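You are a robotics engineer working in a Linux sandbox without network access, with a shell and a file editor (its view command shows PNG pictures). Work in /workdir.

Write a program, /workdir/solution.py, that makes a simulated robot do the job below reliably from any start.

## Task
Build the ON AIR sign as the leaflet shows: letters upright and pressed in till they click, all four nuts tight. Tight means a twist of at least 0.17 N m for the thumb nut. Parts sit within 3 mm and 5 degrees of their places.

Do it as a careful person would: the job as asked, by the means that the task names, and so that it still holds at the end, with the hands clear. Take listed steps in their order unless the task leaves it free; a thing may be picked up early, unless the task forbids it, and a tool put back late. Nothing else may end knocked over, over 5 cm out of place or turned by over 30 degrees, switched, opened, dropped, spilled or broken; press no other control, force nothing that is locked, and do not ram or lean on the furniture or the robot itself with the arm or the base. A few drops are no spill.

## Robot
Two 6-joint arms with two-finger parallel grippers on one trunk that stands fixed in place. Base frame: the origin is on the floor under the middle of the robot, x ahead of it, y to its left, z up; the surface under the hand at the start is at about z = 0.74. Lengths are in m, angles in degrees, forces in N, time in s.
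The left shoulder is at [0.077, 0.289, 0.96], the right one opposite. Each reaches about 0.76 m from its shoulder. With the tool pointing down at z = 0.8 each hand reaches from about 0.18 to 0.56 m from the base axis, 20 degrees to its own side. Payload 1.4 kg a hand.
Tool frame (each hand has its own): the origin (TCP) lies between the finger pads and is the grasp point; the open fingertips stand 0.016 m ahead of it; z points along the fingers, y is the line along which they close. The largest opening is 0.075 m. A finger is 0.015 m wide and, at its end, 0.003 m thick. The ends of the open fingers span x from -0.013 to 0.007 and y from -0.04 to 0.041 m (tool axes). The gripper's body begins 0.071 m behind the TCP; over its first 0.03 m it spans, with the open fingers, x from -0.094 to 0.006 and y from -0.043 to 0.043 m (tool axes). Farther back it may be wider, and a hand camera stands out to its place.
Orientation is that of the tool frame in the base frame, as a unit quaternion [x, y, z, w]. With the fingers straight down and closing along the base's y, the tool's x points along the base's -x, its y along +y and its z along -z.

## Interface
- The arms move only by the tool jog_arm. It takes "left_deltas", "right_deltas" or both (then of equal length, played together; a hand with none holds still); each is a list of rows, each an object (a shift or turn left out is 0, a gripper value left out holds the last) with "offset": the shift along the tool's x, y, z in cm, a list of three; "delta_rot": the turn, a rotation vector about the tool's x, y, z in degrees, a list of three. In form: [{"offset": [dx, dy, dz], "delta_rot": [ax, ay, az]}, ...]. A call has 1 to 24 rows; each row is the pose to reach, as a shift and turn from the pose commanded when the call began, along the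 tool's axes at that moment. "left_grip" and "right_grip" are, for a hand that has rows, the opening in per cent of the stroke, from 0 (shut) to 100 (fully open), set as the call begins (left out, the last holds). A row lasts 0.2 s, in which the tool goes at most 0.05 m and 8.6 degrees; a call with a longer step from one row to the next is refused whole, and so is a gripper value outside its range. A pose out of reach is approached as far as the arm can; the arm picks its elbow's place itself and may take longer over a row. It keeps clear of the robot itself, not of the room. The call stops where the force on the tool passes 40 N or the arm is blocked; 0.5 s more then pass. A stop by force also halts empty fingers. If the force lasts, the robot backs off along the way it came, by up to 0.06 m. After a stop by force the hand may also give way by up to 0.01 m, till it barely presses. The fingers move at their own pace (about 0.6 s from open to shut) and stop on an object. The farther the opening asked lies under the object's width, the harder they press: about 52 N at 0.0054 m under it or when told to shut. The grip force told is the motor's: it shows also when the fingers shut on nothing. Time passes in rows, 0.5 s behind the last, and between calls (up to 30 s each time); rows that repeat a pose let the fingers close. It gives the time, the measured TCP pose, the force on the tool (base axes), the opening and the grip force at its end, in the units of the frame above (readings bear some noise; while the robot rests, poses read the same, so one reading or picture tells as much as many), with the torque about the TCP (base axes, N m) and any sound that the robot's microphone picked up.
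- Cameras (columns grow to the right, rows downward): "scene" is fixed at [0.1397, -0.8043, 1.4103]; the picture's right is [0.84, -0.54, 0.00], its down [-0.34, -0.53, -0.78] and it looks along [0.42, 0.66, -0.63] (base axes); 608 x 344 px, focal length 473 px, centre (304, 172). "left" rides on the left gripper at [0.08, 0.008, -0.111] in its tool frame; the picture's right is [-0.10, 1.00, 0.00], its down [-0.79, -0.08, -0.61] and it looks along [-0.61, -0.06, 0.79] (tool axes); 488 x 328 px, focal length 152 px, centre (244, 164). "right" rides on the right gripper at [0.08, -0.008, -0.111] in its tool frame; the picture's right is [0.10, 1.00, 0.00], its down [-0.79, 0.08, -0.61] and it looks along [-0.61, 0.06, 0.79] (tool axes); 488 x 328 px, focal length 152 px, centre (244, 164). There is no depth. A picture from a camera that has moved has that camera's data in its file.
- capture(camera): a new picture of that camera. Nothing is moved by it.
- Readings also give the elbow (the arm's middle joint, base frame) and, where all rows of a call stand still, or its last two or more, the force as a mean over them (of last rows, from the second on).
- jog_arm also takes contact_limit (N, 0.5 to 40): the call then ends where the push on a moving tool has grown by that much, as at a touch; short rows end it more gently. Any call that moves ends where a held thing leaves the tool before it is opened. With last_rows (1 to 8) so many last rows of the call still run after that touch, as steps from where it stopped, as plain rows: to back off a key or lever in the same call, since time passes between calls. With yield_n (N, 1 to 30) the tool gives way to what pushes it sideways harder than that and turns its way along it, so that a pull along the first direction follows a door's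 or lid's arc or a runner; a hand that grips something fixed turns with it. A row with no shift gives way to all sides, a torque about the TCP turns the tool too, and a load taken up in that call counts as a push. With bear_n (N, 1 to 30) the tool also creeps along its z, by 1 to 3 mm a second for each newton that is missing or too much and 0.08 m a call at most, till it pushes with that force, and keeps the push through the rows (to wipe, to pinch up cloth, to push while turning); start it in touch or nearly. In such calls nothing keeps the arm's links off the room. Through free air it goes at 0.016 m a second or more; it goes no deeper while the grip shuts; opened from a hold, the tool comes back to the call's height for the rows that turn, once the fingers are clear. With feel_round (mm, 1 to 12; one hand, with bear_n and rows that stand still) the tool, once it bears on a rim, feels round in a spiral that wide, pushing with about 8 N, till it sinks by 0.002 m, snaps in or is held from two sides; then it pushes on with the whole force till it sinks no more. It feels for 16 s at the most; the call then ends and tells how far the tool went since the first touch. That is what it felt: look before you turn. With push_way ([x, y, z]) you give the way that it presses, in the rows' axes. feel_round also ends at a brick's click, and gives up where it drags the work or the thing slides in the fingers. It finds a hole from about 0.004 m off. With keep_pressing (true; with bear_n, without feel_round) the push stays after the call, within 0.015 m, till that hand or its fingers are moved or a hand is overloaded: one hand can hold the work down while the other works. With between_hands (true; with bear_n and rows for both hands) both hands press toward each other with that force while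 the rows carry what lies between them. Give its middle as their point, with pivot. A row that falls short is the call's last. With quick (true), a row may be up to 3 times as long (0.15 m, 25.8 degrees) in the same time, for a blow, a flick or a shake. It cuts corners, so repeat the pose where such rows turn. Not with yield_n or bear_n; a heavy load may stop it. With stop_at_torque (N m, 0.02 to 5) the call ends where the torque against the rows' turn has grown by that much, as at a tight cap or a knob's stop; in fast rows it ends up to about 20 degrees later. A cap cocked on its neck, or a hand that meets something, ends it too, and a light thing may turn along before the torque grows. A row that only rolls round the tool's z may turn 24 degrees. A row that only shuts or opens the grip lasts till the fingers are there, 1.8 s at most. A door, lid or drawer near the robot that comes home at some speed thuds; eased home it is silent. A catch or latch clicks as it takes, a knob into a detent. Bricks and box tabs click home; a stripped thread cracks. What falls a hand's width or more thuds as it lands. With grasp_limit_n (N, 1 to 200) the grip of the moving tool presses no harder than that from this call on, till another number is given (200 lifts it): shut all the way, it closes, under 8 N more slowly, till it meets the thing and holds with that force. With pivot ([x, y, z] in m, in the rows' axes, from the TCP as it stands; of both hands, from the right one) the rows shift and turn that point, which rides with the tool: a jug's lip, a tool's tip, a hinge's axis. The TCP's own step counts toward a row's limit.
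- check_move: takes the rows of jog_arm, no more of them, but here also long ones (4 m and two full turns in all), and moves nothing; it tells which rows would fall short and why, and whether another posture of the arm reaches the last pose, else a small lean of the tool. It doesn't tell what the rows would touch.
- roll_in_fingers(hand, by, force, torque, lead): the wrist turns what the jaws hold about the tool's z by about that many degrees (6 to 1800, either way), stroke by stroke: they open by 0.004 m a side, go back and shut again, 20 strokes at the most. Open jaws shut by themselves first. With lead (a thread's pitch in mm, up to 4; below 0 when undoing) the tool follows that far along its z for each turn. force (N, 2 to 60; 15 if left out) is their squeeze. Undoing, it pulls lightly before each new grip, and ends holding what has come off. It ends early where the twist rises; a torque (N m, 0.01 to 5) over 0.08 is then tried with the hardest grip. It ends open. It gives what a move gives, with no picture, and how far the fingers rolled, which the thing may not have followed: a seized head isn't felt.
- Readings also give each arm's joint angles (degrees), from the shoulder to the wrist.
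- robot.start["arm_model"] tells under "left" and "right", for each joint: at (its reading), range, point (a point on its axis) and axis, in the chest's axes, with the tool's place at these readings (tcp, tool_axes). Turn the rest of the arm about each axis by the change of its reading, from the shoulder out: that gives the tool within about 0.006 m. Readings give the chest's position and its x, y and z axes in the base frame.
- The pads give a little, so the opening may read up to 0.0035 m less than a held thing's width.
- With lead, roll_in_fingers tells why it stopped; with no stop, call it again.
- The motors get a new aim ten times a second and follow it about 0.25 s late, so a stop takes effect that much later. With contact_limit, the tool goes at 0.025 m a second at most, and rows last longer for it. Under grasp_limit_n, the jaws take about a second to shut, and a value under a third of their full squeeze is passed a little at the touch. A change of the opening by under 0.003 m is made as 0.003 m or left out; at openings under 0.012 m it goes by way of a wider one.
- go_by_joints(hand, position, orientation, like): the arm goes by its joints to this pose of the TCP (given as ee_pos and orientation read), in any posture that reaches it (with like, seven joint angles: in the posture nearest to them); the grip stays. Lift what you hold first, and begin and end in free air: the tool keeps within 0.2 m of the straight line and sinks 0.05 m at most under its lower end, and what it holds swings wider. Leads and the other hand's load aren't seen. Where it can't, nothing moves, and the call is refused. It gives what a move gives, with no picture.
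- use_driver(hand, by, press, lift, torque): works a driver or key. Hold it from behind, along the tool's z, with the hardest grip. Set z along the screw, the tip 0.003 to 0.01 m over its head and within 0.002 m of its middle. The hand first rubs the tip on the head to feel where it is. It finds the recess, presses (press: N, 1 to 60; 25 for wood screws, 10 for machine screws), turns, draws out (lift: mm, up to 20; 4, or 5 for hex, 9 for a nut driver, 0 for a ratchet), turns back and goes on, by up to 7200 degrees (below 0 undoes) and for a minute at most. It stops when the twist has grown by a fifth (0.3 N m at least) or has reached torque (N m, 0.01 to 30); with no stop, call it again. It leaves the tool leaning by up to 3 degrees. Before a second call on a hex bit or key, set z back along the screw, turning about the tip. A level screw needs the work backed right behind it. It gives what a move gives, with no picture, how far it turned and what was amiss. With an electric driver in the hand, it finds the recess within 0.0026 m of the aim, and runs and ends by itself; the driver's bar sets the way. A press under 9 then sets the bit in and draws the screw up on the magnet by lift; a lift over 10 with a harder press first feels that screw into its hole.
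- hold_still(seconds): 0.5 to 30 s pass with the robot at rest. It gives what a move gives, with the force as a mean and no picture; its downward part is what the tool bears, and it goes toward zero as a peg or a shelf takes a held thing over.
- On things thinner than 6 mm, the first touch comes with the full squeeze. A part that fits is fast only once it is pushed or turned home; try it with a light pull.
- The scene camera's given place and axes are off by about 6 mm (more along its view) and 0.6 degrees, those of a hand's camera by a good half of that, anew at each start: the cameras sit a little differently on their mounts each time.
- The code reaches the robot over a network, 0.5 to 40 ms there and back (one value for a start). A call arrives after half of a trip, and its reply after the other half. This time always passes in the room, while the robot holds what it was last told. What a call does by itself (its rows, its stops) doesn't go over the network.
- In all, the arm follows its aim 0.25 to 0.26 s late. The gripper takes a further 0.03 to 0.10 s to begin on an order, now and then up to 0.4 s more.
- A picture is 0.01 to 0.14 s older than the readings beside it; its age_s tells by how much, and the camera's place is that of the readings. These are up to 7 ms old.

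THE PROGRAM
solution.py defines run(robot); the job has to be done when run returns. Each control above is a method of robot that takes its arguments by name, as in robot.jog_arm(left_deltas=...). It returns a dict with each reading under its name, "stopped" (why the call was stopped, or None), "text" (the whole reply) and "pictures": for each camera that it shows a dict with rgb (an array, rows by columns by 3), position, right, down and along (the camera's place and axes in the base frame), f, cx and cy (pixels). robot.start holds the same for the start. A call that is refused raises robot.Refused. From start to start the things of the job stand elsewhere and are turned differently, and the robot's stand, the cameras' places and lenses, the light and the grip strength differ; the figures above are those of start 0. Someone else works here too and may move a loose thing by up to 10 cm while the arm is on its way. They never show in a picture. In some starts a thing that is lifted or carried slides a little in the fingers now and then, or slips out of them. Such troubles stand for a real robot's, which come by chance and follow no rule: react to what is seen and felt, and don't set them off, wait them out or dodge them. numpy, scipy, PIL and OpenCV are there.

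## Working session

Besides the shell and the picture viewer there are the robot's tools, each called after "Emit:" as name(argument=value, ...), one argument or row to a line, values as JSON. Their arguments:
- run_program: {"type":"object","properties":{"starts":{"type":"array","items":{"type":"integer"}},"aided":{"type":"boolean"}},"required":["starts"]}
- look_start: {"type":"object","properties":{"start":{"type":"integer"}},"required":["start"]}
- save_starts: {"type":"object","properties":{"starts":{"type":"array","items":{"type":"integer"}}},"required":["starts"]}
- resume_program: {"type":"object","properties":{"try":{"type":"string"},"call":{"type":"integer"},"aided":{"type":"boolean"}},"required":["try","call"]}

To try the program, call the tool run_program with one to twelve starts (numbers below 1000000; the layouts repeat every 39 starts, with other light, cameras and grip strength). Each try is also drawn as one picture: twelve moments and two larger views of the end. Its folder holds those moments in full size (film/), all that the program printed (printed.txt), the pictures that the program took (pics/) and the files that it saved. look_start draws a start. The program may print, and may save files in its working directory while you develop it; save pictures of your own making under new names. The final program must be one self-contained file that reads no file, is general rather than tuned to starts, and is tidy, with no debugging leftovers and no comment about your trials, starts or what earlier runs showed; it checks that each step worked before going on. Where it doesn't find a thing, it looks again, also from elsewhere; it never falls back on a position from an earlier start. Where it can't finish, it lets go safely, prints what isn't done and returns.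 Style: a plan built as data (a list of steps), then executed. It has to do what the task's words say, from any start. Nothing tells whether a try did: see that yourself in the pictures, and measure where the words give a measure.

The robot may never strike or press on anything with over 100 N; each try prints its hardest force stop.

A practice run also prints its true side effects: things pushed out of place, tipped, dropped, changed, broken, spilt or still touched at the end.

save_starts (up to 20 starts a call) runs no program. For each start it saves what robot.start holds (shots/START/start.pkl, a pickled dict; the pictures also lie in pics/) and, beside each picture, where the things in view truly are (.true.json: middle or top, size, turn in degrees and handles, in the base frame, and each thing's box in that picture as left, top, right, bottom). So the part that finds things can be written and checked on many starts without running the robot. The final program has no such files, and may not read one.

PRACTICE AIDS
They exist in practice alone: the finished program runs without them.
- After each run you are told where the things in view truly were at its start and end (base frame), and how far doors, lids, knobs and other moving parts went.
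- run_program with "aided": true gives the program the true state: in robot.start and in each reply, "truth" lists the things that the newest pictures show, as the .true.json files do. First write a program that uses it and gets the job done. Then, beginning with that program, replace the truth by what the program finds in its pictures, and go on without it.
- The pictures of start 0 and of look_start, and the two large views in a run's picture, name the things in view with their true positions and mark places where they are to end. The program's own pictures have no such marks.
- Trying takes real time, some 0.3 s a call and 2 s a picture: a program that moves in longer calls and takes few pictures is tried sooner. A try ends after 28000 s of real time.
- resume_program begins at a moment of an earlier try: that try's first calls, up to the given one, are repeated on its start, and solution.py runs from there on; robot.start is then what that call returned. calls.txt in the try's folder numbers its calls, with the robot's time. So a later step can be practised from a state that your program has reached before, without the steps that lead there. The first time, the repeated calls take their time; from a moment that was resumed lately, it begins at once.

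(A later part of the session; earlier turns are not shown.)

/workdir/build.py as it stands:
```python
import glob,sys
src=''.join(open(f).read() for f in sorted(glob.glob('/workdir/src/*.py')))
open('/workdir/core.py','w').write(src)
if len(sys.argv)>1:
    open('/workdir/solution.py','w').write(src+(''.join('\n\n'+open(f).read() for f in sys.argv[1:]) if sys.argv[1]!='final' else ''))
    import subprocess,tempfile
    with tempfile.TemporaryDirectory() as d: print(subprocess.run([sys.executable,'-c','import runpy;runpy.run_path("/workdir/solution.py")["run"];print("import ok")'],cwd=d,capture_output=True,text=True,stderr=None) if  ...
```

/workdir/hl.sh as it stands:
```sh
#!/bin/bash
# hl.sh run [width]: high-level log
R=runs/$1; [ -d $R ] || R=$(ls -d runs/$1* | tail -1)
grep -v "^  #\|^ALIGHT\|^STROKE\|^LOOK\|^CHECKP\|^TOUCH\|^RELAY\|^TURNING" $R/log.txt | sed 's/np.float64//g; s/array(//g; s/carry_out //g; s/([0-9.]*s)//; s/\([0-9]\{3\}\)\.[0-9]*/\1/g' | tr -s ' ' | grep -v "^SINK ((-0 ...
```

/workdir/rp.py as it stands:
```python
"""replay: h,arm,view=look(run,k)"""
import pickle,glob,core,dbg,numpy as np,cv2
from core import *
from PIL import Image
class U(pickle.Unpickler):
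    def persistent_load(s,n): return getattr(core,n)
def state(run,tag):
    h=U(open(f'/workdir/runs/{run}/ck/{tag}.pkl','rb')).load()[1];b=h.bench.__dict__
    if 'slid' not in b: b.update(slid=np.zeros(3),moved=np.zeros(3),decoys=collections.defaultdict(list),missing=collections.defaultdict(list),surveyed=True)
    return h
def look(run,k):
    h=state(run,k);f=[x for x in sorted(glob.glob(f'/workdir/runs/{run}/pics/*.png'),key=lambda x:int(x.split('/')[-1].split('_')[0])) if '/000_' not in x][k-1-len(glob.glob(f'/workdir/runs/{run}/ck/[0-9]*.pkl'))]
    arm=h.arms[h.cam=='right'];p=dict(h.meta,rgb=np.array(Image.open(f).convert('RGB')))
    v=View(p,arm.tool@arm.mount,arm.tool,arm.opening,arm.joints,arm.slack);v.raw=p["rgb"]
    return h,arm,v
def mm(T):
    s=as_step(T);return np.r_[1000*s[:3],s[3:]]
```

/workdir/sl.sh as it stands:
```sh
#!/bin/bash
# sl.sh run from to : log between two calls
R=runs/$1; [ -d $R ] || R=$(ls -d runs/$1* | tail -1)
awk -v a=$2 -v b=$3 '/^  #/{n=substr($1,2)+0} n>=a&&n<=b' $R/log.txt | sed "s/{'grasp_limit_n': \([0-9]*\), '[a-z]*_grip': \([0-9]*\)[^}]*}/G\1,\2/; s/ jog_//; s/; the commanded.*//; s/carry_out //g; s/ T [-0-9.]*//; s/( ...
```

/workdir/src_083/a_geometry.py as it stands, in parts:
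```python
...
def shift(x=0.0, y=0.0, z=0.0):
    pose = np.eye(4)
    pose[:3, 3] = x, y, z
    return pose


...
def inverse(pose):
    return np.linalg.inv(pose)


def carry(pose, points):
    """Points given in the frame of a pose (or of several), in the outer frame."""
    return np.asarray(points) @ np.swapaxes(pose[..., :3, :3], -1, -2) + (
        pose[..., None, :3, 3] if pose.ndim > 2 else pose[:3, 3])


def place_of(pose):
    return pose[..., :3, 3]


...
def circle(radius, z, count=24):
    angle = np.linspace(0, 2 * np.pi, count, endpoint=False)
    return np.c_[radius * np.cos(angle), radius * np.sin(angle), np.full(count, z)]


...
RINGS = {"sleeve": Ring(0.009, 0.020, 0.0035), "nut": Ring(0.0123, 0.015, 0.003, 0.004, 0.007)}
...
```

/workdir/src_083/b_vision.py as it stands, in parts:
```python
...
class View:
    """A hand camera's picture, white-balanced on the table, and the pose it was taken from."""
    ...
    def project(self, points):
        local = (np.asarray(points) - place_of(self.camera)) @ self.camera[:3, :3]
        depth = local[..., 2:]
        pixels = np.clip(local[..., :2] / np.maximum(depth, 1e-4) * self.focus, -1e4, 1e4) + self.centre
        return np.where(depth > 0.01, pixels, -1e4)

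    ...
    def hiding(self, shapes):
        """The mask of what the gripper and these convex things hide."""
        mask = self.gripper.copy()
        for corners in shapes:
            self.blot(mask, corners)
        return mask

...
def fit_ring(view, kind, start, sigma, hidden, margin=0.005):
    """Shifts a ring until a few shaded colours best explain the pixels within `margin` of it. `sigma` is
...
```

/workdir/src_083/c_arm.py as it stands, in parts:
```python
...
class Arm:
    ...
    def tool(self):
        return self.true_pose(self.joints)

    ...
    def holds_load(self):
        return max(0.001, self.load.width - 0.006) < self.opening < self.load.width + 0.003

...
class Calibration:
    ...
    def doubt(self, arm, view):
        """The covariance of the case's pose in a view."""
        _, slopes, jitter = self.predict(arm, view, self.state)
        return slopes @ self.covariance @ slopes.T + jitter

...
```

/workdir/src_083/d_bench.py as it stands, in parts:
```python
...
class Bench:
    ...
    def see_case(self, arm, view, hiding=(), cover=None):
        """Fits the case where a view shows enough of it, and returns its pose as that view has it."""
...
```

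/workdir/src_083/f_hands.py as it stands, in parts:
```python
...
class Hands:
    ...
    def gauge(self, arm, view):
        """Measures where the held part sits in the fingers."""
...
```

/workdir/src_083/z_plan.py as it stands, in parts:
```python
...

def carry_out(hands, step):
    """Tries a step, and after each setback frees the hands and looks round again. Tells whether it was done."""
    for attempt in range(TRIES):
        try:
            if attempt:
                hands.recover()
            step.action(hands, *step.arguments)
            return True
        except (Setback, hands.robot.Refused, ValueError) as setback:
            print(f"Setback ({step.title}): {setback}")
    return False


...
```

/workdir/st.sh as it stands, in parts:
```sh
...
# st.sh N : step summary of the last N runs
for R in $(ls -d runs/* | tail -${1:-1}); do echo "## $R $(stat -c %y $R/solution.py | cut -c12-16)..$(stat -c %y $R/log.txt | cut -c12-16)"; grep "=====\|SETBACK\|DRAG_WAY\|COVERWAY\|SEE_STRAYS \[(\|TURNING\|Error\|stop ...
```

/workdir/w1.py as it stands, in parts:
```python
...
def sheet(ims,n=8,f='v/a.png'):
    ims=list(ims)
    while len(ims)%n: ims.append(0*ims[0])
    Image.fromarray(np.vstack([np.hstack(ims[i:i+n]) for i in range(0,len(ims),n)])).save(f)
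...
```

```bash
cd /workdir && sed -n '/STEP 7/,/SETBACK/p' runs/083_start5/log.txt | grep capture | head -6; grep -n "^def fit_case" -B3 -A62 src/b_vision.py; grep -n "^def fit_marks\|^class Fit\|^class Marks\|^def fit_model" src/b_vision.py; cat dbg.py | head -40
```

```text
  #76 capture 24
  #86 capture 25
  #88 capture 26
  #97 capture 27
  #103 capture 28
  #110 capture 29
343-    return bool(np.percentile(view.sample(image, top), 30) - np.percentile(view.sample(image, ground), 30) > 0.15)
344-
345-
346:def fit_case(view, start, covariance, letters, others, reaches, covered=False):
347-    """The first group of marks is the case's outline. One for each pocket follows: its gold pads, or
348-    its tile if it is among `letters`. `others` are the corners of things that may hide them."""
349-    darkness, gold, hidden = -view.grey, view.rgb[..., 0].copy(), view.hiding(others)
350-    crossing = np.repeat(np.eye(3)[:2], len(PADS), axis=0)
351-    tubes = {letter: letter_marks(view, letter, hidden, (POCKETS[letter], 0, POCKET_FLOOR), 0.06 if covered else 0.15)
352-             for letter in letters}
353-
354-    def marks_at(pose, reach):
355-        tiles = [carry(pose @ shift(POCKETS[letter], 0, POCKET_FLOOR), TILE) for letter in letters]
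356-        behind = view.hiding(others + tiles)
357-        marks = [outline(view, pose, CASE, darkness, behind, 0.008, contrast=0.2, noise=0.7)]
358-        for letter, x in POCKETS.items() if reach <= 4 else ():
359-            pads = Marks(np.tile(PADS + (x, 0, 0), (2, 1)), crossing, gold, behind, PAD_WIDTH, noise=0.15)
360-            marks.append(tubes.get(letter, pads))
361-        return marks
362-
363-    return fit_pose(view, marks_at, start, covariance, reaches)
364-
365-
366-class Plan:
367-    """A view redrawn from above, at a height or at those that a function gives; rows run along x and columns along y."""
368-
369-    def __init__(self, view, z, cell, low=(0.12, -0.72), high=(0.88, 0.72)):
370-        self.view, self.cell, self.low = view, cell, np.array(low)
371-        x, y = np.meshgrid(*(np.arange(a, b, cell, np.float32) for a, b in zip(low, high)), indexing="ij")
372-        self.points = np.dstack([x, y, z(np.dstack([x, y])) if callable(z) else np.full_like(x, z)])
373-        self.pixels = view.project(self.points).astype(np.float32)
374-        self.seen = view.sees(self.pixels, view.gripper)
375-
376-    def draw(self, image):
377-        return cv2.remap(image, self.pixels, None, cv2.INTER_LINEAR, borderMode=cv2.BORDER_REPLICATE)
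378-
379-    def pose(self, index, yaw=0.0):
380-        """The pose on the table under a cell."""
381-        return shift(*(self.low + self.cell * np.array(index)), TABLE) @ turn(Z, yaw)
382-
383-
384-def stencil(reach, cell, yaw=0.0):
385-    """The cells of a square round a thing's middle, as x and y in the thing's turned frame."""
386-    steps = np.arange(-round(reach / cell), round(reach / cell) + 1) * cell
387-    x, y = np.meshgrid(steps, steps, indexing="ij")
388-    c, s = np.cos(np.radians(yaw)), np.sin(np.radians(yaw))
389-    return c * x + s * y, c * y - s * x
390-
391-
392-def mean_under(image, mask):
393-    """The mean of an image under a mask, for every place of the mask."""
394-    return cv2.filter2D(image, -1, (mask / mask.sum()).astype(np.float32), borderType=cv2.BORDER_CONSTANT)
395-
396-
397-def find_case(view, doubt, letters=""):
398-    """Searches a picture for the case, a dark oblong with bright table round it. `doubt` is how far
399-    the camera's pose may be off, as a share of its worst."""
400-    plan = Plan(view, TABLE + CASE_TOP / 2, 0.006)
401-    dark = (np.clip((0.55 - plan.draw(view.grey)) / 0.15, -1, 1) * plan.seen).astype(np.float32)
402-    guesses = []
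403-    for yaw, scale in itertools.product(range(0, 180, 5), (1 - 0.12 * doubt, 1, 1 + 0.12 * doubt)):
404-        x, y = stencil(0.24, plan.cell, yaw)
405-        outside = np.maximum(np.abs(x) - CASE[-1, 0] * scale, np.abs(y) - CASE[-1, 1] * scale)
406-        score = mean_under(dark, outside < 0) - mean_under(dark, (outside > 0.006) & (outside < 0.03))
407-        index = np.unravel_index(score.argmax(), score.shape)
408-        guesses.append((score.max(), plan.pose(index, yaw)))
95:class Marks:
171:class Fit:
import numpy as np, cv2, pickle
from PIL import Image
np.set_printoptions(precision=2,suppress=True,linewidth=200)
def overlay(core,view,pose,groups,reach=1.5,scale=4,crop=None,gamma=.7):
    im=cv2.resize((np.clip(view.rgb*.8,0,1)**gamma*255).astype(np.uint8),None,fx=scale,fy=scale,interpolation=cv2.INTER_CUBIC)
    allp=[]
    for m in groups:
        P,n,t,f=core.measure(view,pose,m,reach)
        if not len(P): continue
        u=view.project(core.carry(pose,P));e=t-(u*n).sum(1);allp.append(u)
        for a,b,ee,ff in zip(u,n,e,f):
            c=(0,255,0) if ff and abs(ee)<.8 else (255,0,0) if ff else (255,0,255)
            p=(a+.5)*scale-.5;cv2.circle(im,tuple(np.rint(p).astype(int)),1,c,-1)
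    if crop and allp:
        c=(np.vstack(allp).min(0)+np.vstack(allp).max(0))/2*scale;im=cv2.getRectSubPix(im,crop,tuple(np.rint(c)))
    return im
def sheet(ims,cols,out='/workdir/v/a.png'):
    h=max(i.shape[0] for i in ims);w=max(i.shape[1] for i in ims);W=np.zeros((h*((len(ims)+cols-1)//cols),w*cols,3),np.uint8)
    for k,i in enumerate(ims): W[k//cols*h:k//cols*h+i.shape[0],k%cols*w:k%cols*w+i.shape[1]]=i
    Image.fromarray(W).save(out)
def spy(core):
    f=core.fit_pose;last={}
    def g(view,marks_at,start,cov,reaches=(4,2,1.5)):
        r=f(view,marks_at,start,cov,reaches);last.update(view=view,fit=r,groups=marks_at(r.pose,reaches[-1]));return r
    core.fit_pose=g
    return lambda **k: overlay(core,last['view'],last['fit'].pose,last['groups'],**k)
def campose(core,p): return core.frame(np.array([p['right'],p['down'],p['along']]).T,p['position'])
```

```bash
cd /workdir && python3 build.py >/dev/null; cat > u15.py <<'E'
from rp import *
import sys
show=dbg.spy(core);ims=[]
for k in sys.argv[2:]:
    h,arm,v=look(sys.argv[1],int(k));c0=h.bench.case
    d=h.bench.calibration.doubt(arm,v);print('doubt',1000*np.sqrt(np.diag(d))[:3])
    r=h.bench.see_case(arm,v,h.hiding(arm,v));print(k,None if r is None else mm(inverse(c0)@r))
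    ims.append(show(scale=2))
dbg.sheet(ims,2)
E
python3 u15.py 083_start5 26 27 2>&1 | tail
```

```text
doubt [0.8  0.74 0.47]
26 [-5.13 -3.93 -1.3  -0.01  0.12 -0.05]
doubt [0.45 0.5  0.44]
27 [-2.59 -4.45  0.23 -0.04 -0.05 -0.12]
```

View /workdir/v/a.png

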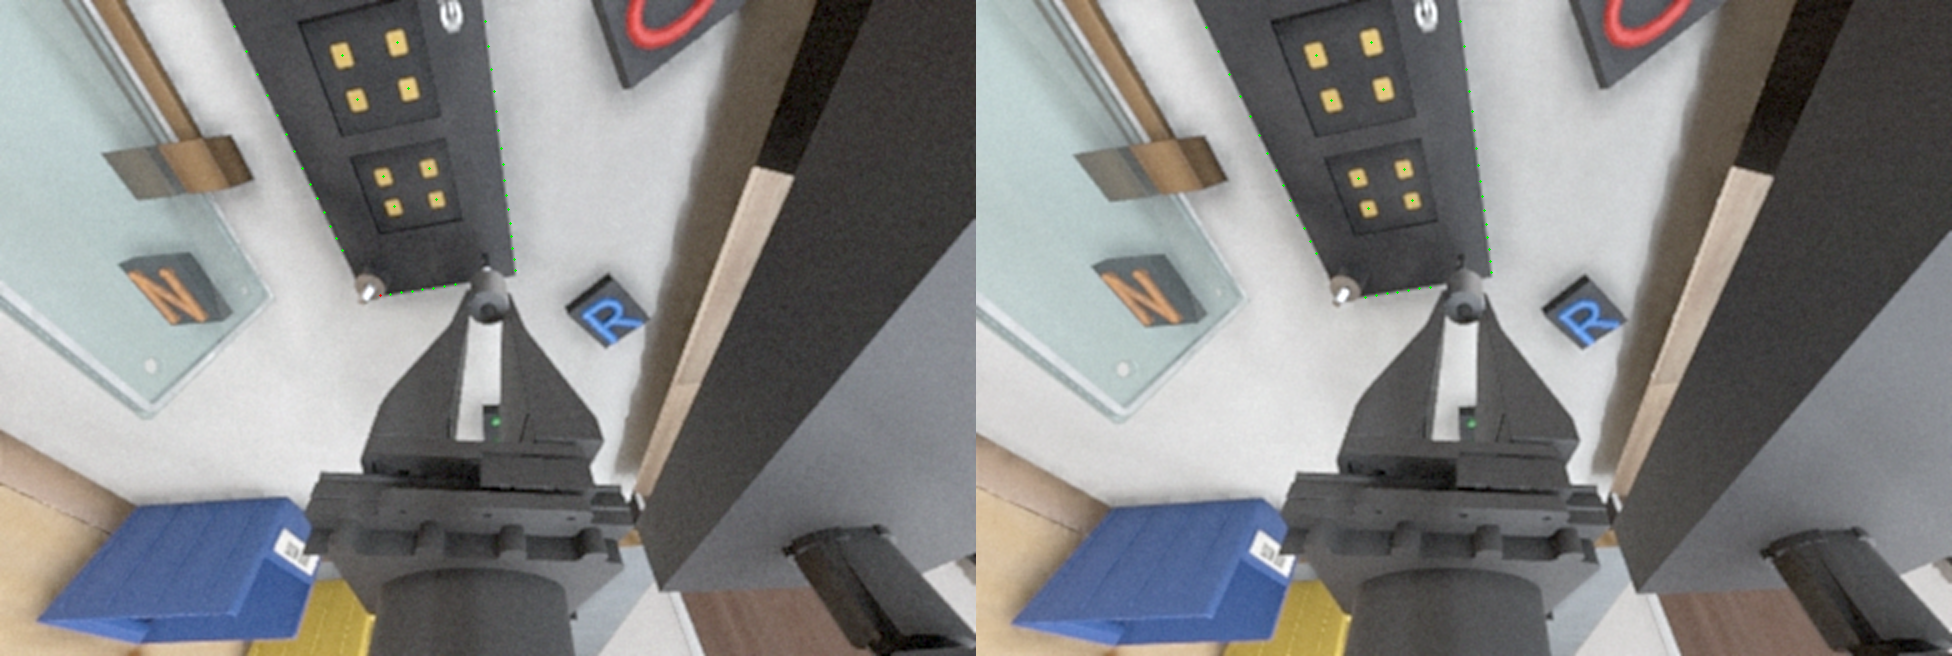

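```bash
cd /workdir && sed -n '/^class Painting/,/^def ring_on_stud/p' src/b_vision.py; grep -n "^def \|^class " src/b_vision.py src/b_vision2.py
```

```text
class Painting:
    """A ring's fitted pose, the colours of its bore, top and wall and of the ground round it, how much
    that ground varies, and the share of the contrast that is left unexplained."""
    pose: np.ndarray
    bore: np.ndarray
    top: np.ndarray
    wall: np.ndarray
    ground: np.ndarray
    clutter: float
    unexplained: float


def fit_ring(view, kind, start, sigma, hidden, margin=0.005):
    """Shifts a ring until a few shaded colours best explain the pixels within `margin` of it. `sigma` is
    how far it may be off along its own axes. Returns None where it is hidden."""
    ring, offset = RINGS[kind], np.zeros(3)
    if not view.sees(view.project(carry(start, (0, 0, ring.height))), hidden):
        return None
    pixels, rays = view.window(carry(start, np.vstack([circle(ring.radius + 0.009, z, 8) for z in (0, ring.height)])))
    eye, rays = carry(inverse(start), place_of(view.camera)), rays @ start[:3, :3]
    visible, picture = view.sees(pixels, hidden), view.sample(view.rgb, pixels)

    def within(radius, distance):
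        return special.ndtr((radius - distance) / (0.8 * np.hypot(*np.gradient(distance)) + 1e-9))

    def layers_at(at):
        top, foot = ((eye - at)[:2] + rays[..., :2] * (z - (eye - at)[2]) / rays[..., 2:] for z in (ring.height, ring.waist))
        down = foot - top
        nearest = norm(top + down * np.clip(-(top * down).sum(-1) / ((down ** 2).sum(-1) + 1e-12), 0, 1)[..., None])
        bore, face, body = within(ring.bore, norm(top)), within(ring.radius, norm(top)), within(ring.radius, nearest)
        near = within(ring.radius + margin, nearest if margin > 0 else norm(top)) > 0.3
        return np.dstack([bore, face - bore, (body - face).clip(0), 1 - body]), near, (top + foot) / 2 / ring.radius

    def shaded(layers, spots, sectors):
        return np.hstack([layers, 0.5 * spots * layers[:, 1:2], sectors * layers[:, 3:]])

    def best_colours(layers, rgb):
        return np.linalg.solve(layers.T @ layers + 0.1 * np.eye(layers.shape[1]), layers.T @ rgb)

    for _ in range(6):
        layers, near, spots = layers_at(offset)
        use = near & visible
        if use.sum() < max(0.4 * near.sum(), 12):
            return None
        mean, spots = picture[use].mean(axis=0), spots[use]
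        sectors = special.softmax(spots / norm(spots)[:, None] @ circle(12, 0, 10)[:, :2].T, axis=1) - 0.1
        rgb, layers = picture[use] - mean, shaded(layers[use], spots, sectors)
        colours = best_colours(layers, rgb)
        error = (rgb - layers @ colours).ravel()
        slopes = np.array([((shaded(layers_at(offset + step)[0][use], spots, sectors) - layers) @ colours).ravel()
                           for step in 1e-4 * np.eye(3)]) / 1e-4
        weighted = slopes / (error ** 2 + 2 * error.var() + 1e-4) / 3
        prior = 1 / np.broadcast_to(sigma, 3) ** 2
        offset = offset + np.linalg.solve(weighted @ slopes.T + np.diag(prior), weighted @ error - prior * offset)
    contrast = rgb - sectors @ best_colours(sectors, rgb)
    return Painting(start @ shift(*offset), *(mean + colours[:4]), colours[6:].std(), error.var() / contrast.var())


def is_ring(kind, painting, expected=False):
    """Whether a painting shows a ring of this kind. Less will do where one is expected, and the floor
    may show beside one that stands near the table's edge."""
    if painting is None or painting.ground.mean() < 0.3 or saturation_of(painting.ground) > 0.17 + 0.1 * expected:
        return False
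    top, clutter = painting.top, painting.clutter * (painting.pose[0, 3] > TABLE_EDGE + 0.05)
    doubt = painting.unexplained + (-0.15 if expected else clutter)
    if kind == "nut":
        vivid = np.ptp(top) > 0.16 and saturation_of(top) > 0.1 + 2 * saturation_of(painting.ground) * (not expected)
        glaring = top.min() > 0.95 and top[:2].min() > top[2] + 0.08
        return doubt < 0.55 and (vivid and 32 < hue_of(top) < 80 or glaring)
    pale = top.mean() > 0.25 and saturation_of(top) < 0.33 + 0.1 * expected and saturation_of(painting.wall) < 0.3
    return pale and doubt - clutter < 0.27 and doubt + 0.5 * max(painting.bore.mean() / top.mean(), 0.1) < 0.55


def ring_on_stud(kind, stud, view, case):
src/b_vision.py:7:class View:
src/b_vision.py:95:class Marks:
src/b_vision.py:108:def facing_along(sight):
src/b_vision.py:113:def outline(view, pose, corners, image, hidden, spacing, **options):
src/b_vision.py:121:def letter_marks(view, letter, hidden, offset=(0, 0, 0), contrast=0.15):
src/b_vision.py:132:def measure(view, pose, marks, reach):
src/b_vision.py:171:class Fit:
src/b_vision.py:183:def spread(shift_sigma, turn_sigma):
src/b_vision.py:188:def fit_pose(view, marks_at, start, covariance, reaches=(4, 2, 1.5)):
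src/b_vision.py:214:def fit_fingers(view, covariance):
src/b_vision.py:224:def fit_tile(view, letter, start, covariance, hidden, blurs=(1.5, 0.7, 0, 0, 0)):
src/b_vision.py:259:class Painting:
src/b_vision.py:271:def fit_ring(view, kind, start, sigma, hidden, margin=0.005):
src/b_vision.py:317:def is_ring(kind, painting, expected=False):
src/b_vision.py:332:def ring_on_stud(kind, stud, view, case):
src/b_vision.py:346:def fit_case(view, start, covariance, letters, others, reaches, covered=False):
src/b_vision.py:366:class Plan:
src/b_vision.py:384:def stencil(reach, cell, yaw=0.0):
src/b_vision.py:392:def mean_under(image, mask):
src/b_vision.py:397:def find_case(view, doubt, letters=""):
src/b_vision.py:416:def hue_of(rgb):
src/b_vision.py:421:def saturation_of(rgb):
src/b_vision.py:425:def peaks(score, least, spacing, most):
src/b_vision.py:432:def letter_stencil(letter, cell, yaw):
src/b_vision.py:439:def find_tiles(view, letters, hidden, astray=False):
src/b_vision.py:465:def find_rings(view, kind, hidden, expected=()):
src/b_vision.py:492:def fit_cover(view, corners, start, covariance, others, reaches, darkest=0.0):
src/b_vision.py:500:def find_stand(views):
src/b_vision.py:516:def find_empty_stand(views, start, others):
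src/b_vision.py:529:def find_leaflet(views, nearest):
src/b_vision2.py:7:class Patch:
src/b_vision2.py:56:def fit_tumbled(patches, ring, start, sigma):
src/b_vision2.py:83:def see_tumbled(views, kind, point, level_at, likely_axis=(0, 0, 0)):
src/b_vision2.py:108:def stray_spots(looks, kind, level_at):
```

```bash
cd /workdir && cat > u16.py <<'E'
from rp import *
import sys
ims=[]
for k in sys.argv[2:]:
    h,arm,v=look(sys.argv[1],int(k));h.gauge(arm,v);T=v.tool@arm.load.pose;print(k,1000*place_of(arm.load.pose),1000*place_of(arm.load.felt),arm.opening)
    s=10;im=cv2.resize(v.raw,None,fx=s,fy=s,interpolation=cv2.INTER_CUBIC);r=RINGS[arm.load.kind]
    for rad,z in((r.radius,r.height),(r.radius,0),(r.bore,r.height)):
        for p in v.project(carry(T,circle(rad,z,24))): cv2.circle(im,tuple(np.rint((p+.5)*s-.5).astype(int)),1,(255,0,0),-1)
    c=(v.project(carry(v.tool,(0,0,.008)))+.5)*s;ims.append(cv2.getRectSubPix(im,(450,500),tuple(np.rint(c))))
dbg.sheet(ims,4)
E
python3 u16.py 083_start5 25 26 27 35 2>&1 | tail; ./sl.sh 083_start5 84 90
```

```text
25 [-1.   -0.02 23.06] [-0.54 -0.   23.01] 0.0155
26 [-1.01 -0.03 23.06] [-0.54 -0.   23.01] 0.0155
27 [-1.03 -0.05 23.06] [-0.54 -0.   23.01] 0.0155
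35 [-1.03  0.04 23.04] [-0.54 -0.   23.01] 0.0155
 #84 163.1 r n=6 [ 561.4 -238.8 765.4] F [-3.11, -0.56, 0.53] w 0.0356 
ALIGHT (True, array([1.03, 0.92])) 
 #85 164.4 r n=1 G35,0 [ 559.3 -239.3 764.3] F [-0.44, -0.25, 0.57] w 0.0155 
(pic 25) LOOK held sleeve [-0.95 -0.2 23.09] in case [173.07 190.93 -1.74] lean 0.4 true [174.12 190.21 1. ] 0 
TAKE ('right', 'sleeve', 0, array([ 556.19, -249.92, 738.33]), 'lean 0') 
PICK ('right', 'sleeve', 0, 0.018, array([ 0.95, -0.2 , -0.09, 0. , -0. , -0. ])) 
 #87 169.7 r n=23 [294.3 99. 838.3] F [0.1, 1.4, -0.3] w 0.0155 
(pic 26) LOOK case [ 0.42 -1.28 -0.37 -0.54] held sleeve [-0.73 -0.01 23.08] in case [-166.32 -40.98 73.01] lean 0.1 true [-160.06 -45.26 72. ] 0 
 #89 171.0 r n=3 [296.8 94.7 843.7] F [-0.9, -2.3, -0.3] w 0.0155 
 #90 172.9 r n=7 [297.7 93.2 827.8] F [1.64, 3.33, -0.01] w 0.0155 
```

View /workdir/v/a.png

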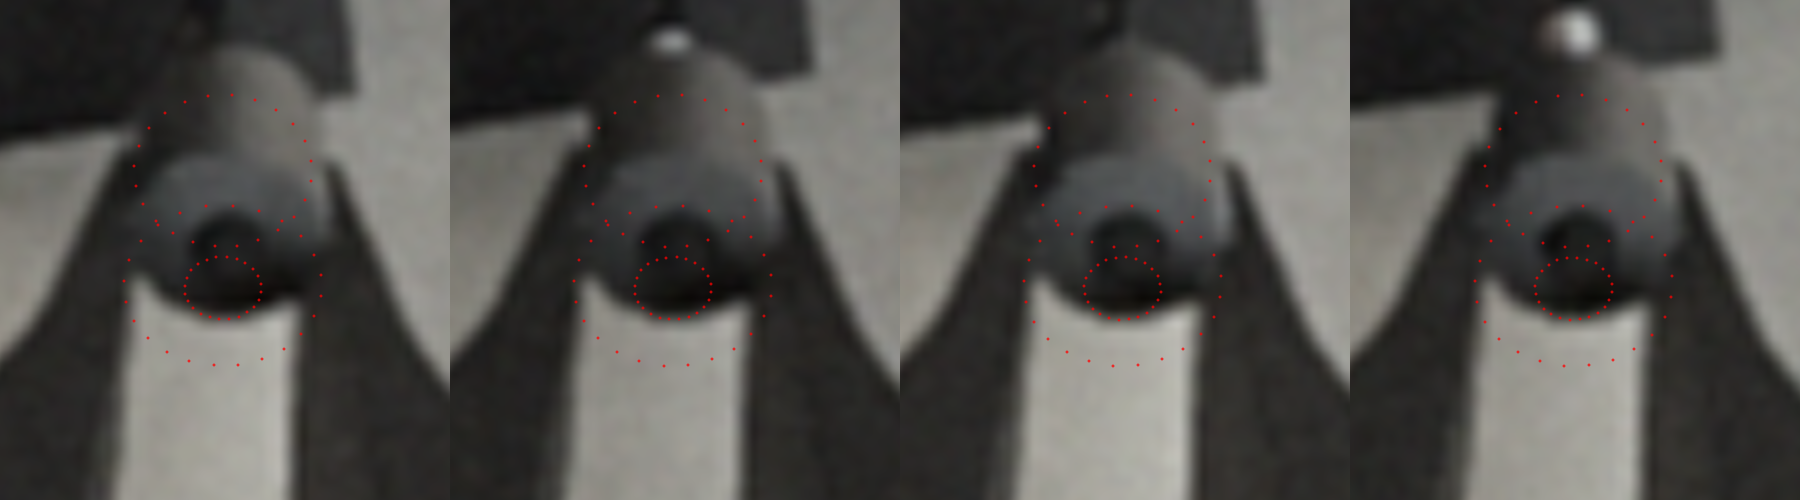

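```bash
cd /workdir && cat rp.py | grep -n "def look" -A3 >/dev/null; ls runs/083_start5/pics | head -5; ls runs/083_start5/pics/*.png | wc -l; ls runs/083_start5/ck/[0-9]*.pkl | wc -l; cat > u17.py <<'E'
from rp import *
import sys,os
out=[]
for d in sorted(sum([glob.glob('runs/'+p) for p in sys.argv[2:]],[])):
  run=d[5:];fs=[x for x in sorted(glob.glob(d+'/pics/*.png'),key=lambda x:int(x.split('/')[-1].split('_')[0])) if '/000_' not in x and 'scene' not in x]
  n=len(glob.glob(d+'/ck/[0-9]*.pkl'))
  if n!=len(fs): print('skip',run,n,len(fs));continue
  last=None;cnt=0
  for k in range(19,n+1):
    h=state(run,k);arm=h.arms[h.cam=='right'];L=arm.load
    if not L or L.kind not in RINGS or not arm.holds_load(): continue
    key=L.felt.tobytes();cnt=cnt+1 if key==last else 0;last=key
    if cnt not in (0,2,5,9): continue
    v=View(dict(h.meta,rgb=np.array(Image.open(fs[k-1]).convert('RGB'))),arm.tool@arm.mount,arm.tool,arm.opening,arm.joints,arm.slack)
    start=v.tool@L.felt;closing=np.abs(L.felt[1,:3])>.7;sigma=np.where(closing,.0005,(.003,.003,.0003))
    if carry(inverse(start),place_of(v.camera))[2]<=.03: continue
    row=[]
    for dx in (0,.004,-.004,.008,-.008):
      p=fit_ring(v,L.kind,v.tool@shift(dx)@L.felt,sigma,v.gripper,-.001)
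      row.append((np.nan,)*5 if p is None else (1000*(place_of(inverse(v.tool)@p.pose)-place_of(L.felt))[0],p.unexplained,p.bore.mean(),p.top.mean(),1000*place_of(inverse(v.tool)@p.pose)[0]))
    out.append((run,k,L.kind,np.array(row)))
pickle.dump(out,open(sys.argv[1],'wb'));print(len(out))
E
(python3 u17.py G1.pkl '083*' '079*' 2>&1 | tail -3 &  python3 u17.py G2.pkl '071*' '070*' 2>&1 | tail -3; wait)
```

```text
000_left.json
000_left.png
000_right.json
000_right.png
000_scene.json
115
103
316
451
```

```bash
cd /workdir && cat > u18.py <<'E'
import pickle,numpy as np
np.set_printoptions(precision=2,suppress=True,linewidth=220)
G=pickle.load(open('G1.pkl','rb'))+pickle.load(open('G2.pkl','rb'))
for kind in('sleeve','nut'):
  g=[x for x in G if x[2]==kind];u=np.array([x[3][0,1] for x in g]);print(kind,len(g),'unexplained pct',np.nanpercentile(u,[5,25,50,75,95,100]),'none',np.isnan(u).sum(),'dx pct',np.nanpercentile([x[3][0,0] for x in g],[0,1,5,50,95,99,100]))
  for run,k,_,r in g:
    b=np.argmin(np.nan_to_num(r[:,1],nan=9))
    if abs(r[b,0]-r[0,0])>1.2 or np.isnan(r[0,0]): print(' ',run,k,'dx',r[:,0].round(1),'un',r[:,1],'b/t',r[:,2]/r[:,3])
E
python3 u18.py 2>&1 | cut -c1-200 | awk 'NR<70'
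```

```text
sleeve 429 unexplained pct [0.08 0.13 0.21 0.33 0.7  1.29] none 0 dx pct [-2.48 -2.3  -1.98 -0.52  0.89  1.46  2.34]
  079_start102 78 dx [-1.2  4.6 -4.8  8.7 -6.5] un [0.3  0.26 1.04 0.48 0.88] b/t [0.39 0.46 0.77 0.89 1.1 ]
  079_start102 110 dx [ 0.1  6.2 -5.4  6.5 -6.3] un [0.3  0.62 0.27 0.58 0.27] b/t [0.34 1.63 1.06 1.66 1.26]
  079_start103 87 dx [-1.1  5.1 -4.   8.2 -7.1] un [0.25 0.75 0.26 1.12 0.14] b/t [0.53 1.07 0.65 1.05 2.  ]
  079_start103 89 dx [-0.9  5.1 -4.   7.7 -7.1] un [0.21 0.99 0.25 1.42 0.13] b/t [0.52 1.   0.64 0.99 2.07]
  079_start103 100 dx [-0.4  4.8 -3.8  7.9 -8.4] un [0.25 0.64 0.21 0.99 0.04] b/t [0.59 1.83 0.66 1.04 1.15]
  079_start103 103 dx [-2.   3.6 -2.8  8.9 -7.5] un [0.22 0.31 0.32 0.39 0.18] b/t [0.21 0.71 0.18 1.08 0.64]
  079_start103 105 dx [-1.7  4.6 -3.2  8.  -7.6] un [0.27 0.18 0.41 0.29 0.43] b/t [0.3  1.01 0.24 1.11 0.54]
  079_start104 62 dx [-0.7  4.5 -4.1  7.  -7.8] un [0.21 0.31 0.82 0.2  0.31] b/t [0.22 0.69 0.46 0.88 1.18]
  079_start104 73 dx [ 0.   4.6 -5.1  6.6 -6.4] un [0.18 0.65 0.09 0.76 0.28] b/t [0.59 0.83 1.37 0.92 3.32]
  079_start104 80 dx [-1.3  4.4 -3.8  7.9 -7. ] un [0.24 0.19 0.78 0.5  0.49] b/t [0.52 0.46 0.73 0.79 1.16]
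  079_start105 53 dx [-0.3  3.6 -3.8  8.3 -9.5] un [0.08 0.15 0.09 0.04 0.08] b/t [ 0.3   0.34 -0.92  0.85 10.35]
  079_start105 55 dx [ 0.5  4.4 -4.1  7.9 -8. ] un [0.3  0.17 0.04 0.72 0.08] b/t [ 0.72  0.95  0.46  0.99 -0.93]
  079_start105 61 dx [-2.2  3.4 -2.8  9.3 -7.8] un [0.25 0.12 0.15 0.14 0.25] b/t [0.54 0.54 0.54 0.97 1.03]
  079_start105 67 dx [-1.   4.  -3.4  8.4 -7.7] un [0.59 0.44 0.29 1.4  0.1 ] b/t [0.55 0.86 0.47 0.94 2.78]
  079_start105 73 dx [-0.8  3.  -3.6  8.8 -8.7] un [0.35 0.14 0.1  0.28 0.56] b/t [0.57 0.59 0.58 1.03 1.02]
  079_start106 67 dx [ 0.3  4.6 -5.1  8.8 -6.6] un [1.01 0.43 0.17 0.66 0.33] b/t [ 0.98  0.25  2.85  0.78 16.54]
  079_start106 73 dx [ 0.2  5.1 -4.7  6.7 -7.6] un [0.19 0.21 0.14 0.3  0.48] b/t [0.56 0.51 0.96 0.63 2.2 ]
  079_start106 78 dx [-0.9  6.2 -4.3  6.8 -7.6] un [0.7  0.25 0.92 0.24 0.36] b/t [0.29 1.66 0.38 1.65 0.59]
  079_start107 76 dx [-0.5  4.6 -5.   7.  -6.3] un [0.55 0.18 0.25 0.48 0.38] b/t [1.17 0.12 1.02 0.45 1.53]
  079_start107 81 dx [-1.7  3.8 -2.6  9.2 -7. ] un [0.45 0.19 0.68 0.29 0.77] b/t [0.55 0.43 0.59 0.91 0.9 ]
  079_start107 86 dx [-2.4  2.8 -2.8  7.8 -8.5] un [0.63 0.42 0.76 0.39 0.39] b/t [0.72 0.42 0.78 0.96 0.76]
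  079_start107 92 dx [-1.5  4.  -4.2  8.  -6.8] un [0.17 0.14 0.44 0.33 0.42] b/t [0.56 0.47 0.73 0.82 0.98]
  079_start117 78 dx [ 0.4  4.3 -3.8  9.4 -9.1] un [0.17 0.18 0.13 0.24 0.18] b/t [ 0.15  0.27 -1.14  0.82  5.76]
  079_start117 80 dx [ 0.1  4.  -3.7  9.1 -8.9] un [0.14 0.16 0.11 0.16 0.24] b/t [ 0.24  0.26 -0.64  0.86 18.6 ]
  079_start117 85 dx [-1.3  3.  -4.8  8.3 -9.9] un [0.27 0.21 0.14 0.15 0.21] b/t [ 0.22  0.26 -0.42  0.85 -6.86]
  079_start117 90 dx [-0.6  4.9 -5.4  5.9 -6.2] un [0.4  1.06 0.17 1.11 0.24] b/t [0.63 0.89 1.36 0.91 1.91]
  079_start117 95 dx [-1.   4.8 -5.8  6.8 -6.5] un [0.36 0.22 0.91 0.44 0.86] b/t [0.48 0.41 1.04 0.6  1.02]
  079_start117 98 dx [-0.9  4.7 -6.1  7.  -6.7] un [0.25 0.22 0.77 0.42 0.68] b/t [0.44 0.41 1.08 0.63 1.08]
  079_start117 102 dx [-0.3  5.1 -4.9  6.1 -6.1] un [0.41 0.23 0.77 0.27 0.68] b/t [0.57 0.41 0.95 0.47 0.89]
  079_start118 56 dx [-0.7  5.  -5.6  6.6 -6.2] un [0.39 0.27 0.53 0.42 0.59] b/t [0.6  0.34 0.74 0.49 0.83]
  079_start118 59 dx [-0.3  5.4 -5.   5.8 -7.9] un [0.81 0.25 0.24 0.29 0.58] b/t [0.76 0.1  3.98 0.15 8.29]
  079_start118 61 dx [-0.5  5.6 -5.1  5.9 -9.5] un [1.29 0.27 1.57 0.32 0.97] b/t [0.82 0.22 1.48 0.26 1.46]
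  079_start118 68 dx [-0.2  4.9 -5.   6.7 -6.8] un [0.2  0.23 0.15 0.33 0.35] b/t [0.27 0.41 1.1  0.59 3.15]
  079_start118 70 dx [-0.7  5.2 -5.6  6.6 -6. ] un [0.3  0.18 0.54 0.28 0.5 ] b/t [0.57 0.49 1.02 0.58 1.04]
  079_start118 79 dx [-0.3  4.9 -5.2  6.6 -6.3] un [0.16 0.21 0.14 0.31 0.22] b/t [0.27 0.44 1.27 0.6  2.25]
  079_start118 81 dx [-0.3  5.  -4.9  6.3 -8.2] un [0.53 0.18 0.33 0.35 0.51] b/t [0.61 0.26 1.14 0.4  1.65]
  079_start127 59 dx [-0.8  4.5 -5.3  8.  -6.8] un [0.25 0.22 0.24 0.45 0.33] b/t [ 0.19  0.37 -6.61  0.75 -8.55]
  079_start127 61 dx [-0.5  4.8 -5.4  7.3 -7. ] un [0.26 0.71 0.16 0.93 0.4 ] b/t [ 0.42  0.58 -4.09  0.72 -7.69]
  079_start127 71 dx [-1.9  3.6 -3.6  9.2 -7.1] un [0.21 0.15 0.52 0.28 0.43] b/t [0.39 0.47 0.43 1.   1.08]
  079_start130 71 dx [-1.5  4.5 -4.2  7.9 -6.8] un [0.34 0.48 0.42 1.05 0.2 ] b/t [0.53 0.72 0.86 0.89 7.19]
  079_start130 76 dx [-2.2  3.5 -2.6 10.  -7.9] un [0.31 0.22 0.37 0.31 0.53] b/t [0.52 0.49 0.51 1.05 1.12]
  079_start130 79 dx [-2.3  3.6 -2.4  9.8 -8. ] un [0.25 0.21 0.26 0.33 0.59] b/t [0.43 0.5  0.43 1.05 1.29]
  079_start134 77 dx [ 0.7  4.2 -4.3  7.  -8.5] un [0.39 0.56 0.48 0.3  0.82] b/t [0.42 0.45 1.41 0.53 1.48]
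  079_start134 80 dx [ 0.7  4.3 -4.9  7.1 -6.1] un [0.32 0.52 0.69 0.27 0.68] b/t [0.29 0.48 1.65 0.63 1.7 ]
  079_start134 83 dx [-0.8  4.7 -5.   6.5 -6.7] un [0.23 0.25 0.38 0.42 0.21] b/t [0.24 0.43 1.35 0.66 2.87]
  079_start134 99 dx [-0.5  5.1 -5.4  6.3 -6.5] un [0.22 0.26 0.2  0.31 0.27] b/t [0.26 0.38 1.92 0.48 2.72]
  079_start134 101 dx [-0.2  5.  -5.5  6.7 -6.6] un [0.35 0.66 0.2  0.66 0.33] b/t [0.52 0.79 2.57 0.85 4.39]
  079_start134 104 dx [ 1.4  2.6 -4.   8.3 -9.1] un [0.28 0.31 0.46 0.26 0.18] b/t [ 0.33  0.44  0.22  1.16 -6.82]
  079_start134 106 dx [-1.7  3.9 -4.5  8.7 -8. ] un [0.4  0.25 0.98 0.4  1.19] b/t [0.45 0.47 0.62 0.9  0.92]
  083_start102 20 dx [-0.5  5.1 -5.5  6.1 -6.2] un [0.43 0.31 0.26 0.34 0.31] b/t [0.39 0.44 1.6  0.53 1.89]
  083_start102 22 dx [-0.7  5.3 -5.4  5.8 -6. ] un [0.42 0.21 0.96 0.28 0.71] b/t [0.59 0.39 0.82 0.44 0.86]
  083_start102 27 dx [-0.3  5.1 -4.8  6.8 -9.2] un [0.36 0.28 1.14 0.34 1.18] b/t [0.42 0.47 0.86 0.61 1.25]
  083_start102 38 dx [-0.6  4.9 -5.5  6.1 -6.1] un [0.42 0.39 0.31 0.54 0.31] b/t [0.9  0.11 1.05 0.28 1.33]
  083_start102 40 dx [-0.1  5.3 -5.5  8.  -6.3] un [0.48 1.02 0.28 1.23 0.29] b/t [0.5  1.17 1.82 1.04 2.46]
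  083_start12 27 dx [-1.3  3.1 -3.   9.5 -7.7] un [0.34 0.18 0.86 0.14 0.9 ] b/t [0.61 0.29 0.69 1.08 1.04]
  083_start12 38 dx [-1.2  4.3 -3.8  8.  -7.1] un [0.21 0.38 0.44 0.47 0.14] b/t [0.48 0.65 0.61 0.9  1.21]
  083_start2 20 dx [ 0.1  4.8 -4.3  6.5 -8.7] un [0.34 0.16 0.09 0.36 0.36] b/t [ 0.62  0.16  1.79  0.35 12.27]
  083_start2 22 dx [-1.5  3.  -2.9  9.3 -7.4] un [0.41 0.13 0.48 0.19 0.17] b/t [0.63 0.25 0.86 1.02 1.29]
  083_start2 26 dx [-0.9  4.6 -5.   6.5 -6.8] un [0.23 0.31 0.31 0.48 0.21] b/t [0.23 0.34 1.57 0.6  4.52]
  083_start2 28 dx [ 0.4  4.9 -5.7  6.3 -6.5] un [0.59 0.53 0.19 0.82 0.25] b/t [0.88 0.38 2.36 0.56 4.98]
  083_start2 32 dx [-0.4  4.8 -5.1  6.8 -6.2] un [0.35 0.37 0.25 0.35 0.37] b/t [0.28 0.46 1.22 0.66 2.06]
  083_start2 34 dx [ 0.6  2.6 -4.   7.2 -8.6] un [0.93 0.41 0.84 0.31 0.67] b/t [0.74 0.75 0.96 0.22 1.49]
  083_start2 37 dx [ 0.7  3.2 -4.   7.2 -9.2] un [0.99 1.02 0.82 0.34 0.89] b/t [0.83 0.89 0.85 0.23 1.86]
  083_start23 22 dx [-1.2  4.3 -4.8  8.  -6.9] un [0.24 0.21 0.94 0.39 1.09] b/t [0.39 0.44 0.85 0.76 1.18]
  083_start23 28 dx [-0.6  4.7 -5.6  6.5 -6.3] un [0.25 0.72 0.16 0.97 0.24] b/t [0.56 0.69 1.16 0.83 2.06]
  083_start23 38 dx [-1.1  3.4 -4.   8.5 -8.5] un [0.12 0.17 0.08 0.16 0.17] b/t [ 0.19  0.34 -0.38  0.93 10.72]
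  083_start23 43 dx [-1.8  2.9 -4.1  9.5 -8.3] un [0.22 0.19 0.62 0.61 0.32] b/t [0.78 0.44 0.8  1.04 0.67]
  083_start23 45 dx [-1.8  3.9 -3.3  9.2 -8.4] un [0.22 0.19 0.3  0.28 0.36] b/t [0.55 0.62 0.53 1.09 0.76]
```

```bash
cd /workdir && cat runs/07[019]*/log.txt runs/083*/log.txt | grep "^SETBACK" | sed 's/carry_out //g; s/row [0-9]*/row/; s/; the commanded.*</ </; s/(left hand)\|(right hand)//' | sed 's/ the [ONAIR] / the T /' | sort | uniq -c | sort -rn | cut -c1-190; python3 - <<'E'
import glob,re,collections
H=collections.defaultdict(list)
for f in glob.glob('/workdir/runs/07[019]*/log.txt')+glob.glob('/workdir/runs/083*/log.txt'):
    n=0;k=None
    for l in open(f):
        if l.startswith('TOUCH') and l.split()[2]!='None': n+=1;k=l.split()[2]
        if l.startswith(('PICK','PUT_DOWN','RECOVERED')): n=0
        if l.startswith('LOWER'): H[k if len(k)>1 else 'tile'].append(n-1);n=0
for k,v in H.items(): print(k,len(v),sorted(collections.Counter(v).items()))
E
```

```text
      9 SETBACK the fallen nut cannot be taken < fetch salvage g salvage_way cheapest
      9 SETBACK the T is not where it was < fit_letter fetch g pick find
      9 SETBACK no A can be reached < fit_letter fetch bring_near
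      8 SETBACK the nut is not in the fingers < g take g look gauge
      8 SETBACK the arm was stopped on its way < fit_cover_on_studs lay_cover watch go
      7 SETBACK the fingers do not come round the nut < run fit_nut tighten_nut
      5 SETBACK the cover is not seen where it should be < fit_cover_on_studs seat_cover see_cover see_cover
      5 SETBACK the cover does not drop over the studs < run fit_cover_on_studs seat_cover
      4 SETBACK the sleeve is not where it was < fit_sleeve fetch g pick find
      4 SETBACK the cover's edge cannot be reached < fit_cover_on_studs seat_cover nudge_cover cheapest
      4 SETBACK the cover is not where it was < fit_cover_on_studs take_cover pinch_cover
      4 SETBACK the arm was stopped on its way down < fit_cover_on_studs lay_cover g alight go
      3 SETBACK there is no place to look from < fit_nut fetch salvage watch
      3 SETBACK the nut is not where it was < fit_nut fetch g pick find
      3 SETBACK the arm was stopped on its way < fit_letter g lower travel go
      3 SETBACK nothing was felt where something should be < fetch bring_near drag g touch
      2 SETBACK the sleeve is not in the fingers < g take g look gauge
      2 SETBACK the nut does not go onto its place < fit_nut g lower
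      2 SETBACK the case is not to be seen < run run survey
      2 SETBACK the arm was stopped on its way: stopped in row : the held thing left the tool < fit_nut g lower travel go
      2 SETBACK the arm was stopped on its way: stopped in row : the held thing left the tool < fetch g put_down travel go
      2 SETBACK the arm was stopped on its way down < g touch g sink go
      2 SETBACK the arm was stopped on its way < fit_nut g lower travel go
      2 SETBACK the T has not clicked < run run fit_letter
      1 SETBACK the sleeve does not go onto its place < fit_sleeve g lower
      1 SETBACK the cover has been moved < fit_cover_on_studs take_cover pinch_cover
      1 SETBACK the arm was stopped on its way: stopped in row : the held thing left the tool < fit_sleeve g lower travel go
      1 SETBACK the arm was stopped on its way < fit_cover_on_studs take_cover pinch_cover watch go
      1 SETBACK the arm was stopped on its way < fetch g put_down travel go
      1 SETBACK the arm does not come to its place < g pick seize g take
      1 SETBACK the T does not go onto its place < fit_letter g lower
      1 SETBACK no nut is to be seen < fit_nut fetch sure_parts
tile 179 [(1, 94), (2, 58), (3, 19), (4, 3), (5, 3), (7, 1), (11, 1)]
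sleeve 180 [(0, 1), (1, 99), (2, 41), (3, 15), (4, 11), (5, 4), (6, 1), (7, 3), (8, 1), (9, 1), (10, 1), (19, 1), (23, 1)]
nut 134 [(1, 58), (2, 42), (3, 18), (4, 7), (5, 3), (6, 3), (7, 1), (8, 1), (9, 1)]
```

```bash
cd /workdir && ./hl.sh 079_start108 230 | sed -n 1,45p; grep -n "DRAG_WAY" runs/079_start108/log.txt | head -3 | cut -c1-50
```

```text
=====STEP 0 find the case and the parts cpu 0 real 0 sim 0.0
SETBACK the case is not to be seen < run run survey
RECOVERED []
=====STEP 1 press in the letter O cpu 47 real 278 sim 108
TAKE ('left', 'O', 0, [384, 259, 742]), 'lean 0') 
PICK ('left', 'O', 0, 0.042, [-0.18, -0.19, 0.46, 1.1 , -0.12, -0.19])) 
LOWER [-0.03 0.33 3.02 0.3 0.03 0.2 ] 
=====STEP 2 press in the letter N cpu 50 real 350 sim 194
TAKE ('left', 'N', 0, [330, -47.5 , 741]), 'lean 0') 
PICK ('left', 'N', 0, 0.052, [-0.81, -0. , -0.48, -0.08, -0.29, 0.21])) 
LOWER [ 0.51 -0.27 1.99 -0.34 -0.06 0.04] 
=====STEP 3 press in the letter A cpu 54 real 424 sim 262
DRAG_WAY ('A', [0.67, 0.02])) 
DRAG_WAY ('A', [0.67, 0.02])) 
DRAG_WAY ('A', [0.67, 0.02])) 
DRAG_WAY ('A', [0.67, 0.02])) 
DRAG_WAY ('A', [0.67, 0.02])) 
DRAG_WAY ('A', [0.67, 0.02])) 
DRAG_WAY ('A', [0.67, 0.02])) 
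DRAG_WAY ('A', [0.67, 0.02])) 
DRAG_WAY ('A', [0.67, 0.02])) 
DRAG_WAY ('A', [0.67, 0.02]), (14.3), 'right', 'tilt 56', [ -0., -90.])) 
DRAG_WAY ('A', [0.67, 0.02]), (14.5), 'right', 'tilt 56', [ -0., -105])) 
DRAG_WAY ('A', [0.67, 0.02]), (3.6), 'right', 'tilt 49', [ -0., -45.])) 
DRAG_WAY ('A', [0.67, 0.02]), (4.2), 'right', 'tilt 49', [ -0., -60.])) 
DRAG_WAY ('A', [0.67, 0.02]), (3.4), 'right', 'tilt 49', [ -0., -45.])) 
DRAG_WAY ('A', [0.67, 0.02]), (3.6), 'right', 'tilt 42', [-17.22, -41.57])) 
MAKE_ROOM True slid [ 2.88 189 0. ] moved [-0. 0. 0.] stand [588 183 740 0. 0. 91.19] TRUE cover case []
DRAG_WAY ('A', [0.67, 0.02]), (4.1), 'right', 'tilt 49', [ -0., -60.])) 
SETBACK nothing was felt where something should be < fetch bring_near drag g touch
RECOVERED [('A', [672, 23], 11), ('I', [429, 433], 6), ('R', [740, 231], 6), ('sleeve', [480, -214], 12), ('sleeve', [347, -299], 7), ('nut', [298, -131], 10), ('nut', [298, -217], 10), ('nut', [631, -136], 15), ('sleeve', [543, -
DRAG_WAY ('A', [0.67, 0.02]), (5.4), 'right', 'tilt 56', [ -0., -60.])) 
SETBACK nothing was felt where something should be < fetch bring_near drag g touch
RECOVERED [('A', [672, 23], 11), ('I', [430, 430], 8), ('R', [740, 230], 9), ('sleeve', [480, -214], 16), ('sleeve', [348, -298], 9), ('nut', [298, -132], 16), ('nut', [298, -217], 12), ('nut', [630, -138], 21), ('sleeve', [543, -
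DRAG_WAY ('A', [0.67, 0.02]), (12.3), 'right', 'tilt 56', [ -0., -60.])) 
SETBACK nothing was felt where something should be < fetch bring_near drag g touch
RECOVERED [('A', [672, 23], 1), ('I', [430, 430], 12), ('R', [739, 231], 13), ('sleeve', [479, -214], 22), ('sleeve', [345, -302], 12), ('nut', [298, -133], 20), ('nut', [298, -219], 16), ('nut', [628, -138], 28), ('sleeve', [542,
DRAG_WAY ('A', [0.66, 0.1 ])) 
DRAG_WAY ('A', [0.66, 0.1 ])) 
DRAG_WAY ('A', [0.66, 0.1 ])) 
DRAG_WAY ('A', [0.66, 0.1 ])) 
DRAG_WAY ('A', [0.66, 0.1 ])) 
DRAG_WAY ('A', [0.66, 0.1 ])) 
DRAG_WAY ('A', [0.66, 0.1 ])) 
DRAG_WAY ('A', [0.66, 0.1 ])) 
226:DRAG_WAY ('A', array([0.67, 0.02])) (0.3s)
227:DRAG_WAY ('A', array([0.67, 0.02])) (0.3s)
228:DRAG_WAY ('A', array([0.67, 0.02])) (0.3s)
```

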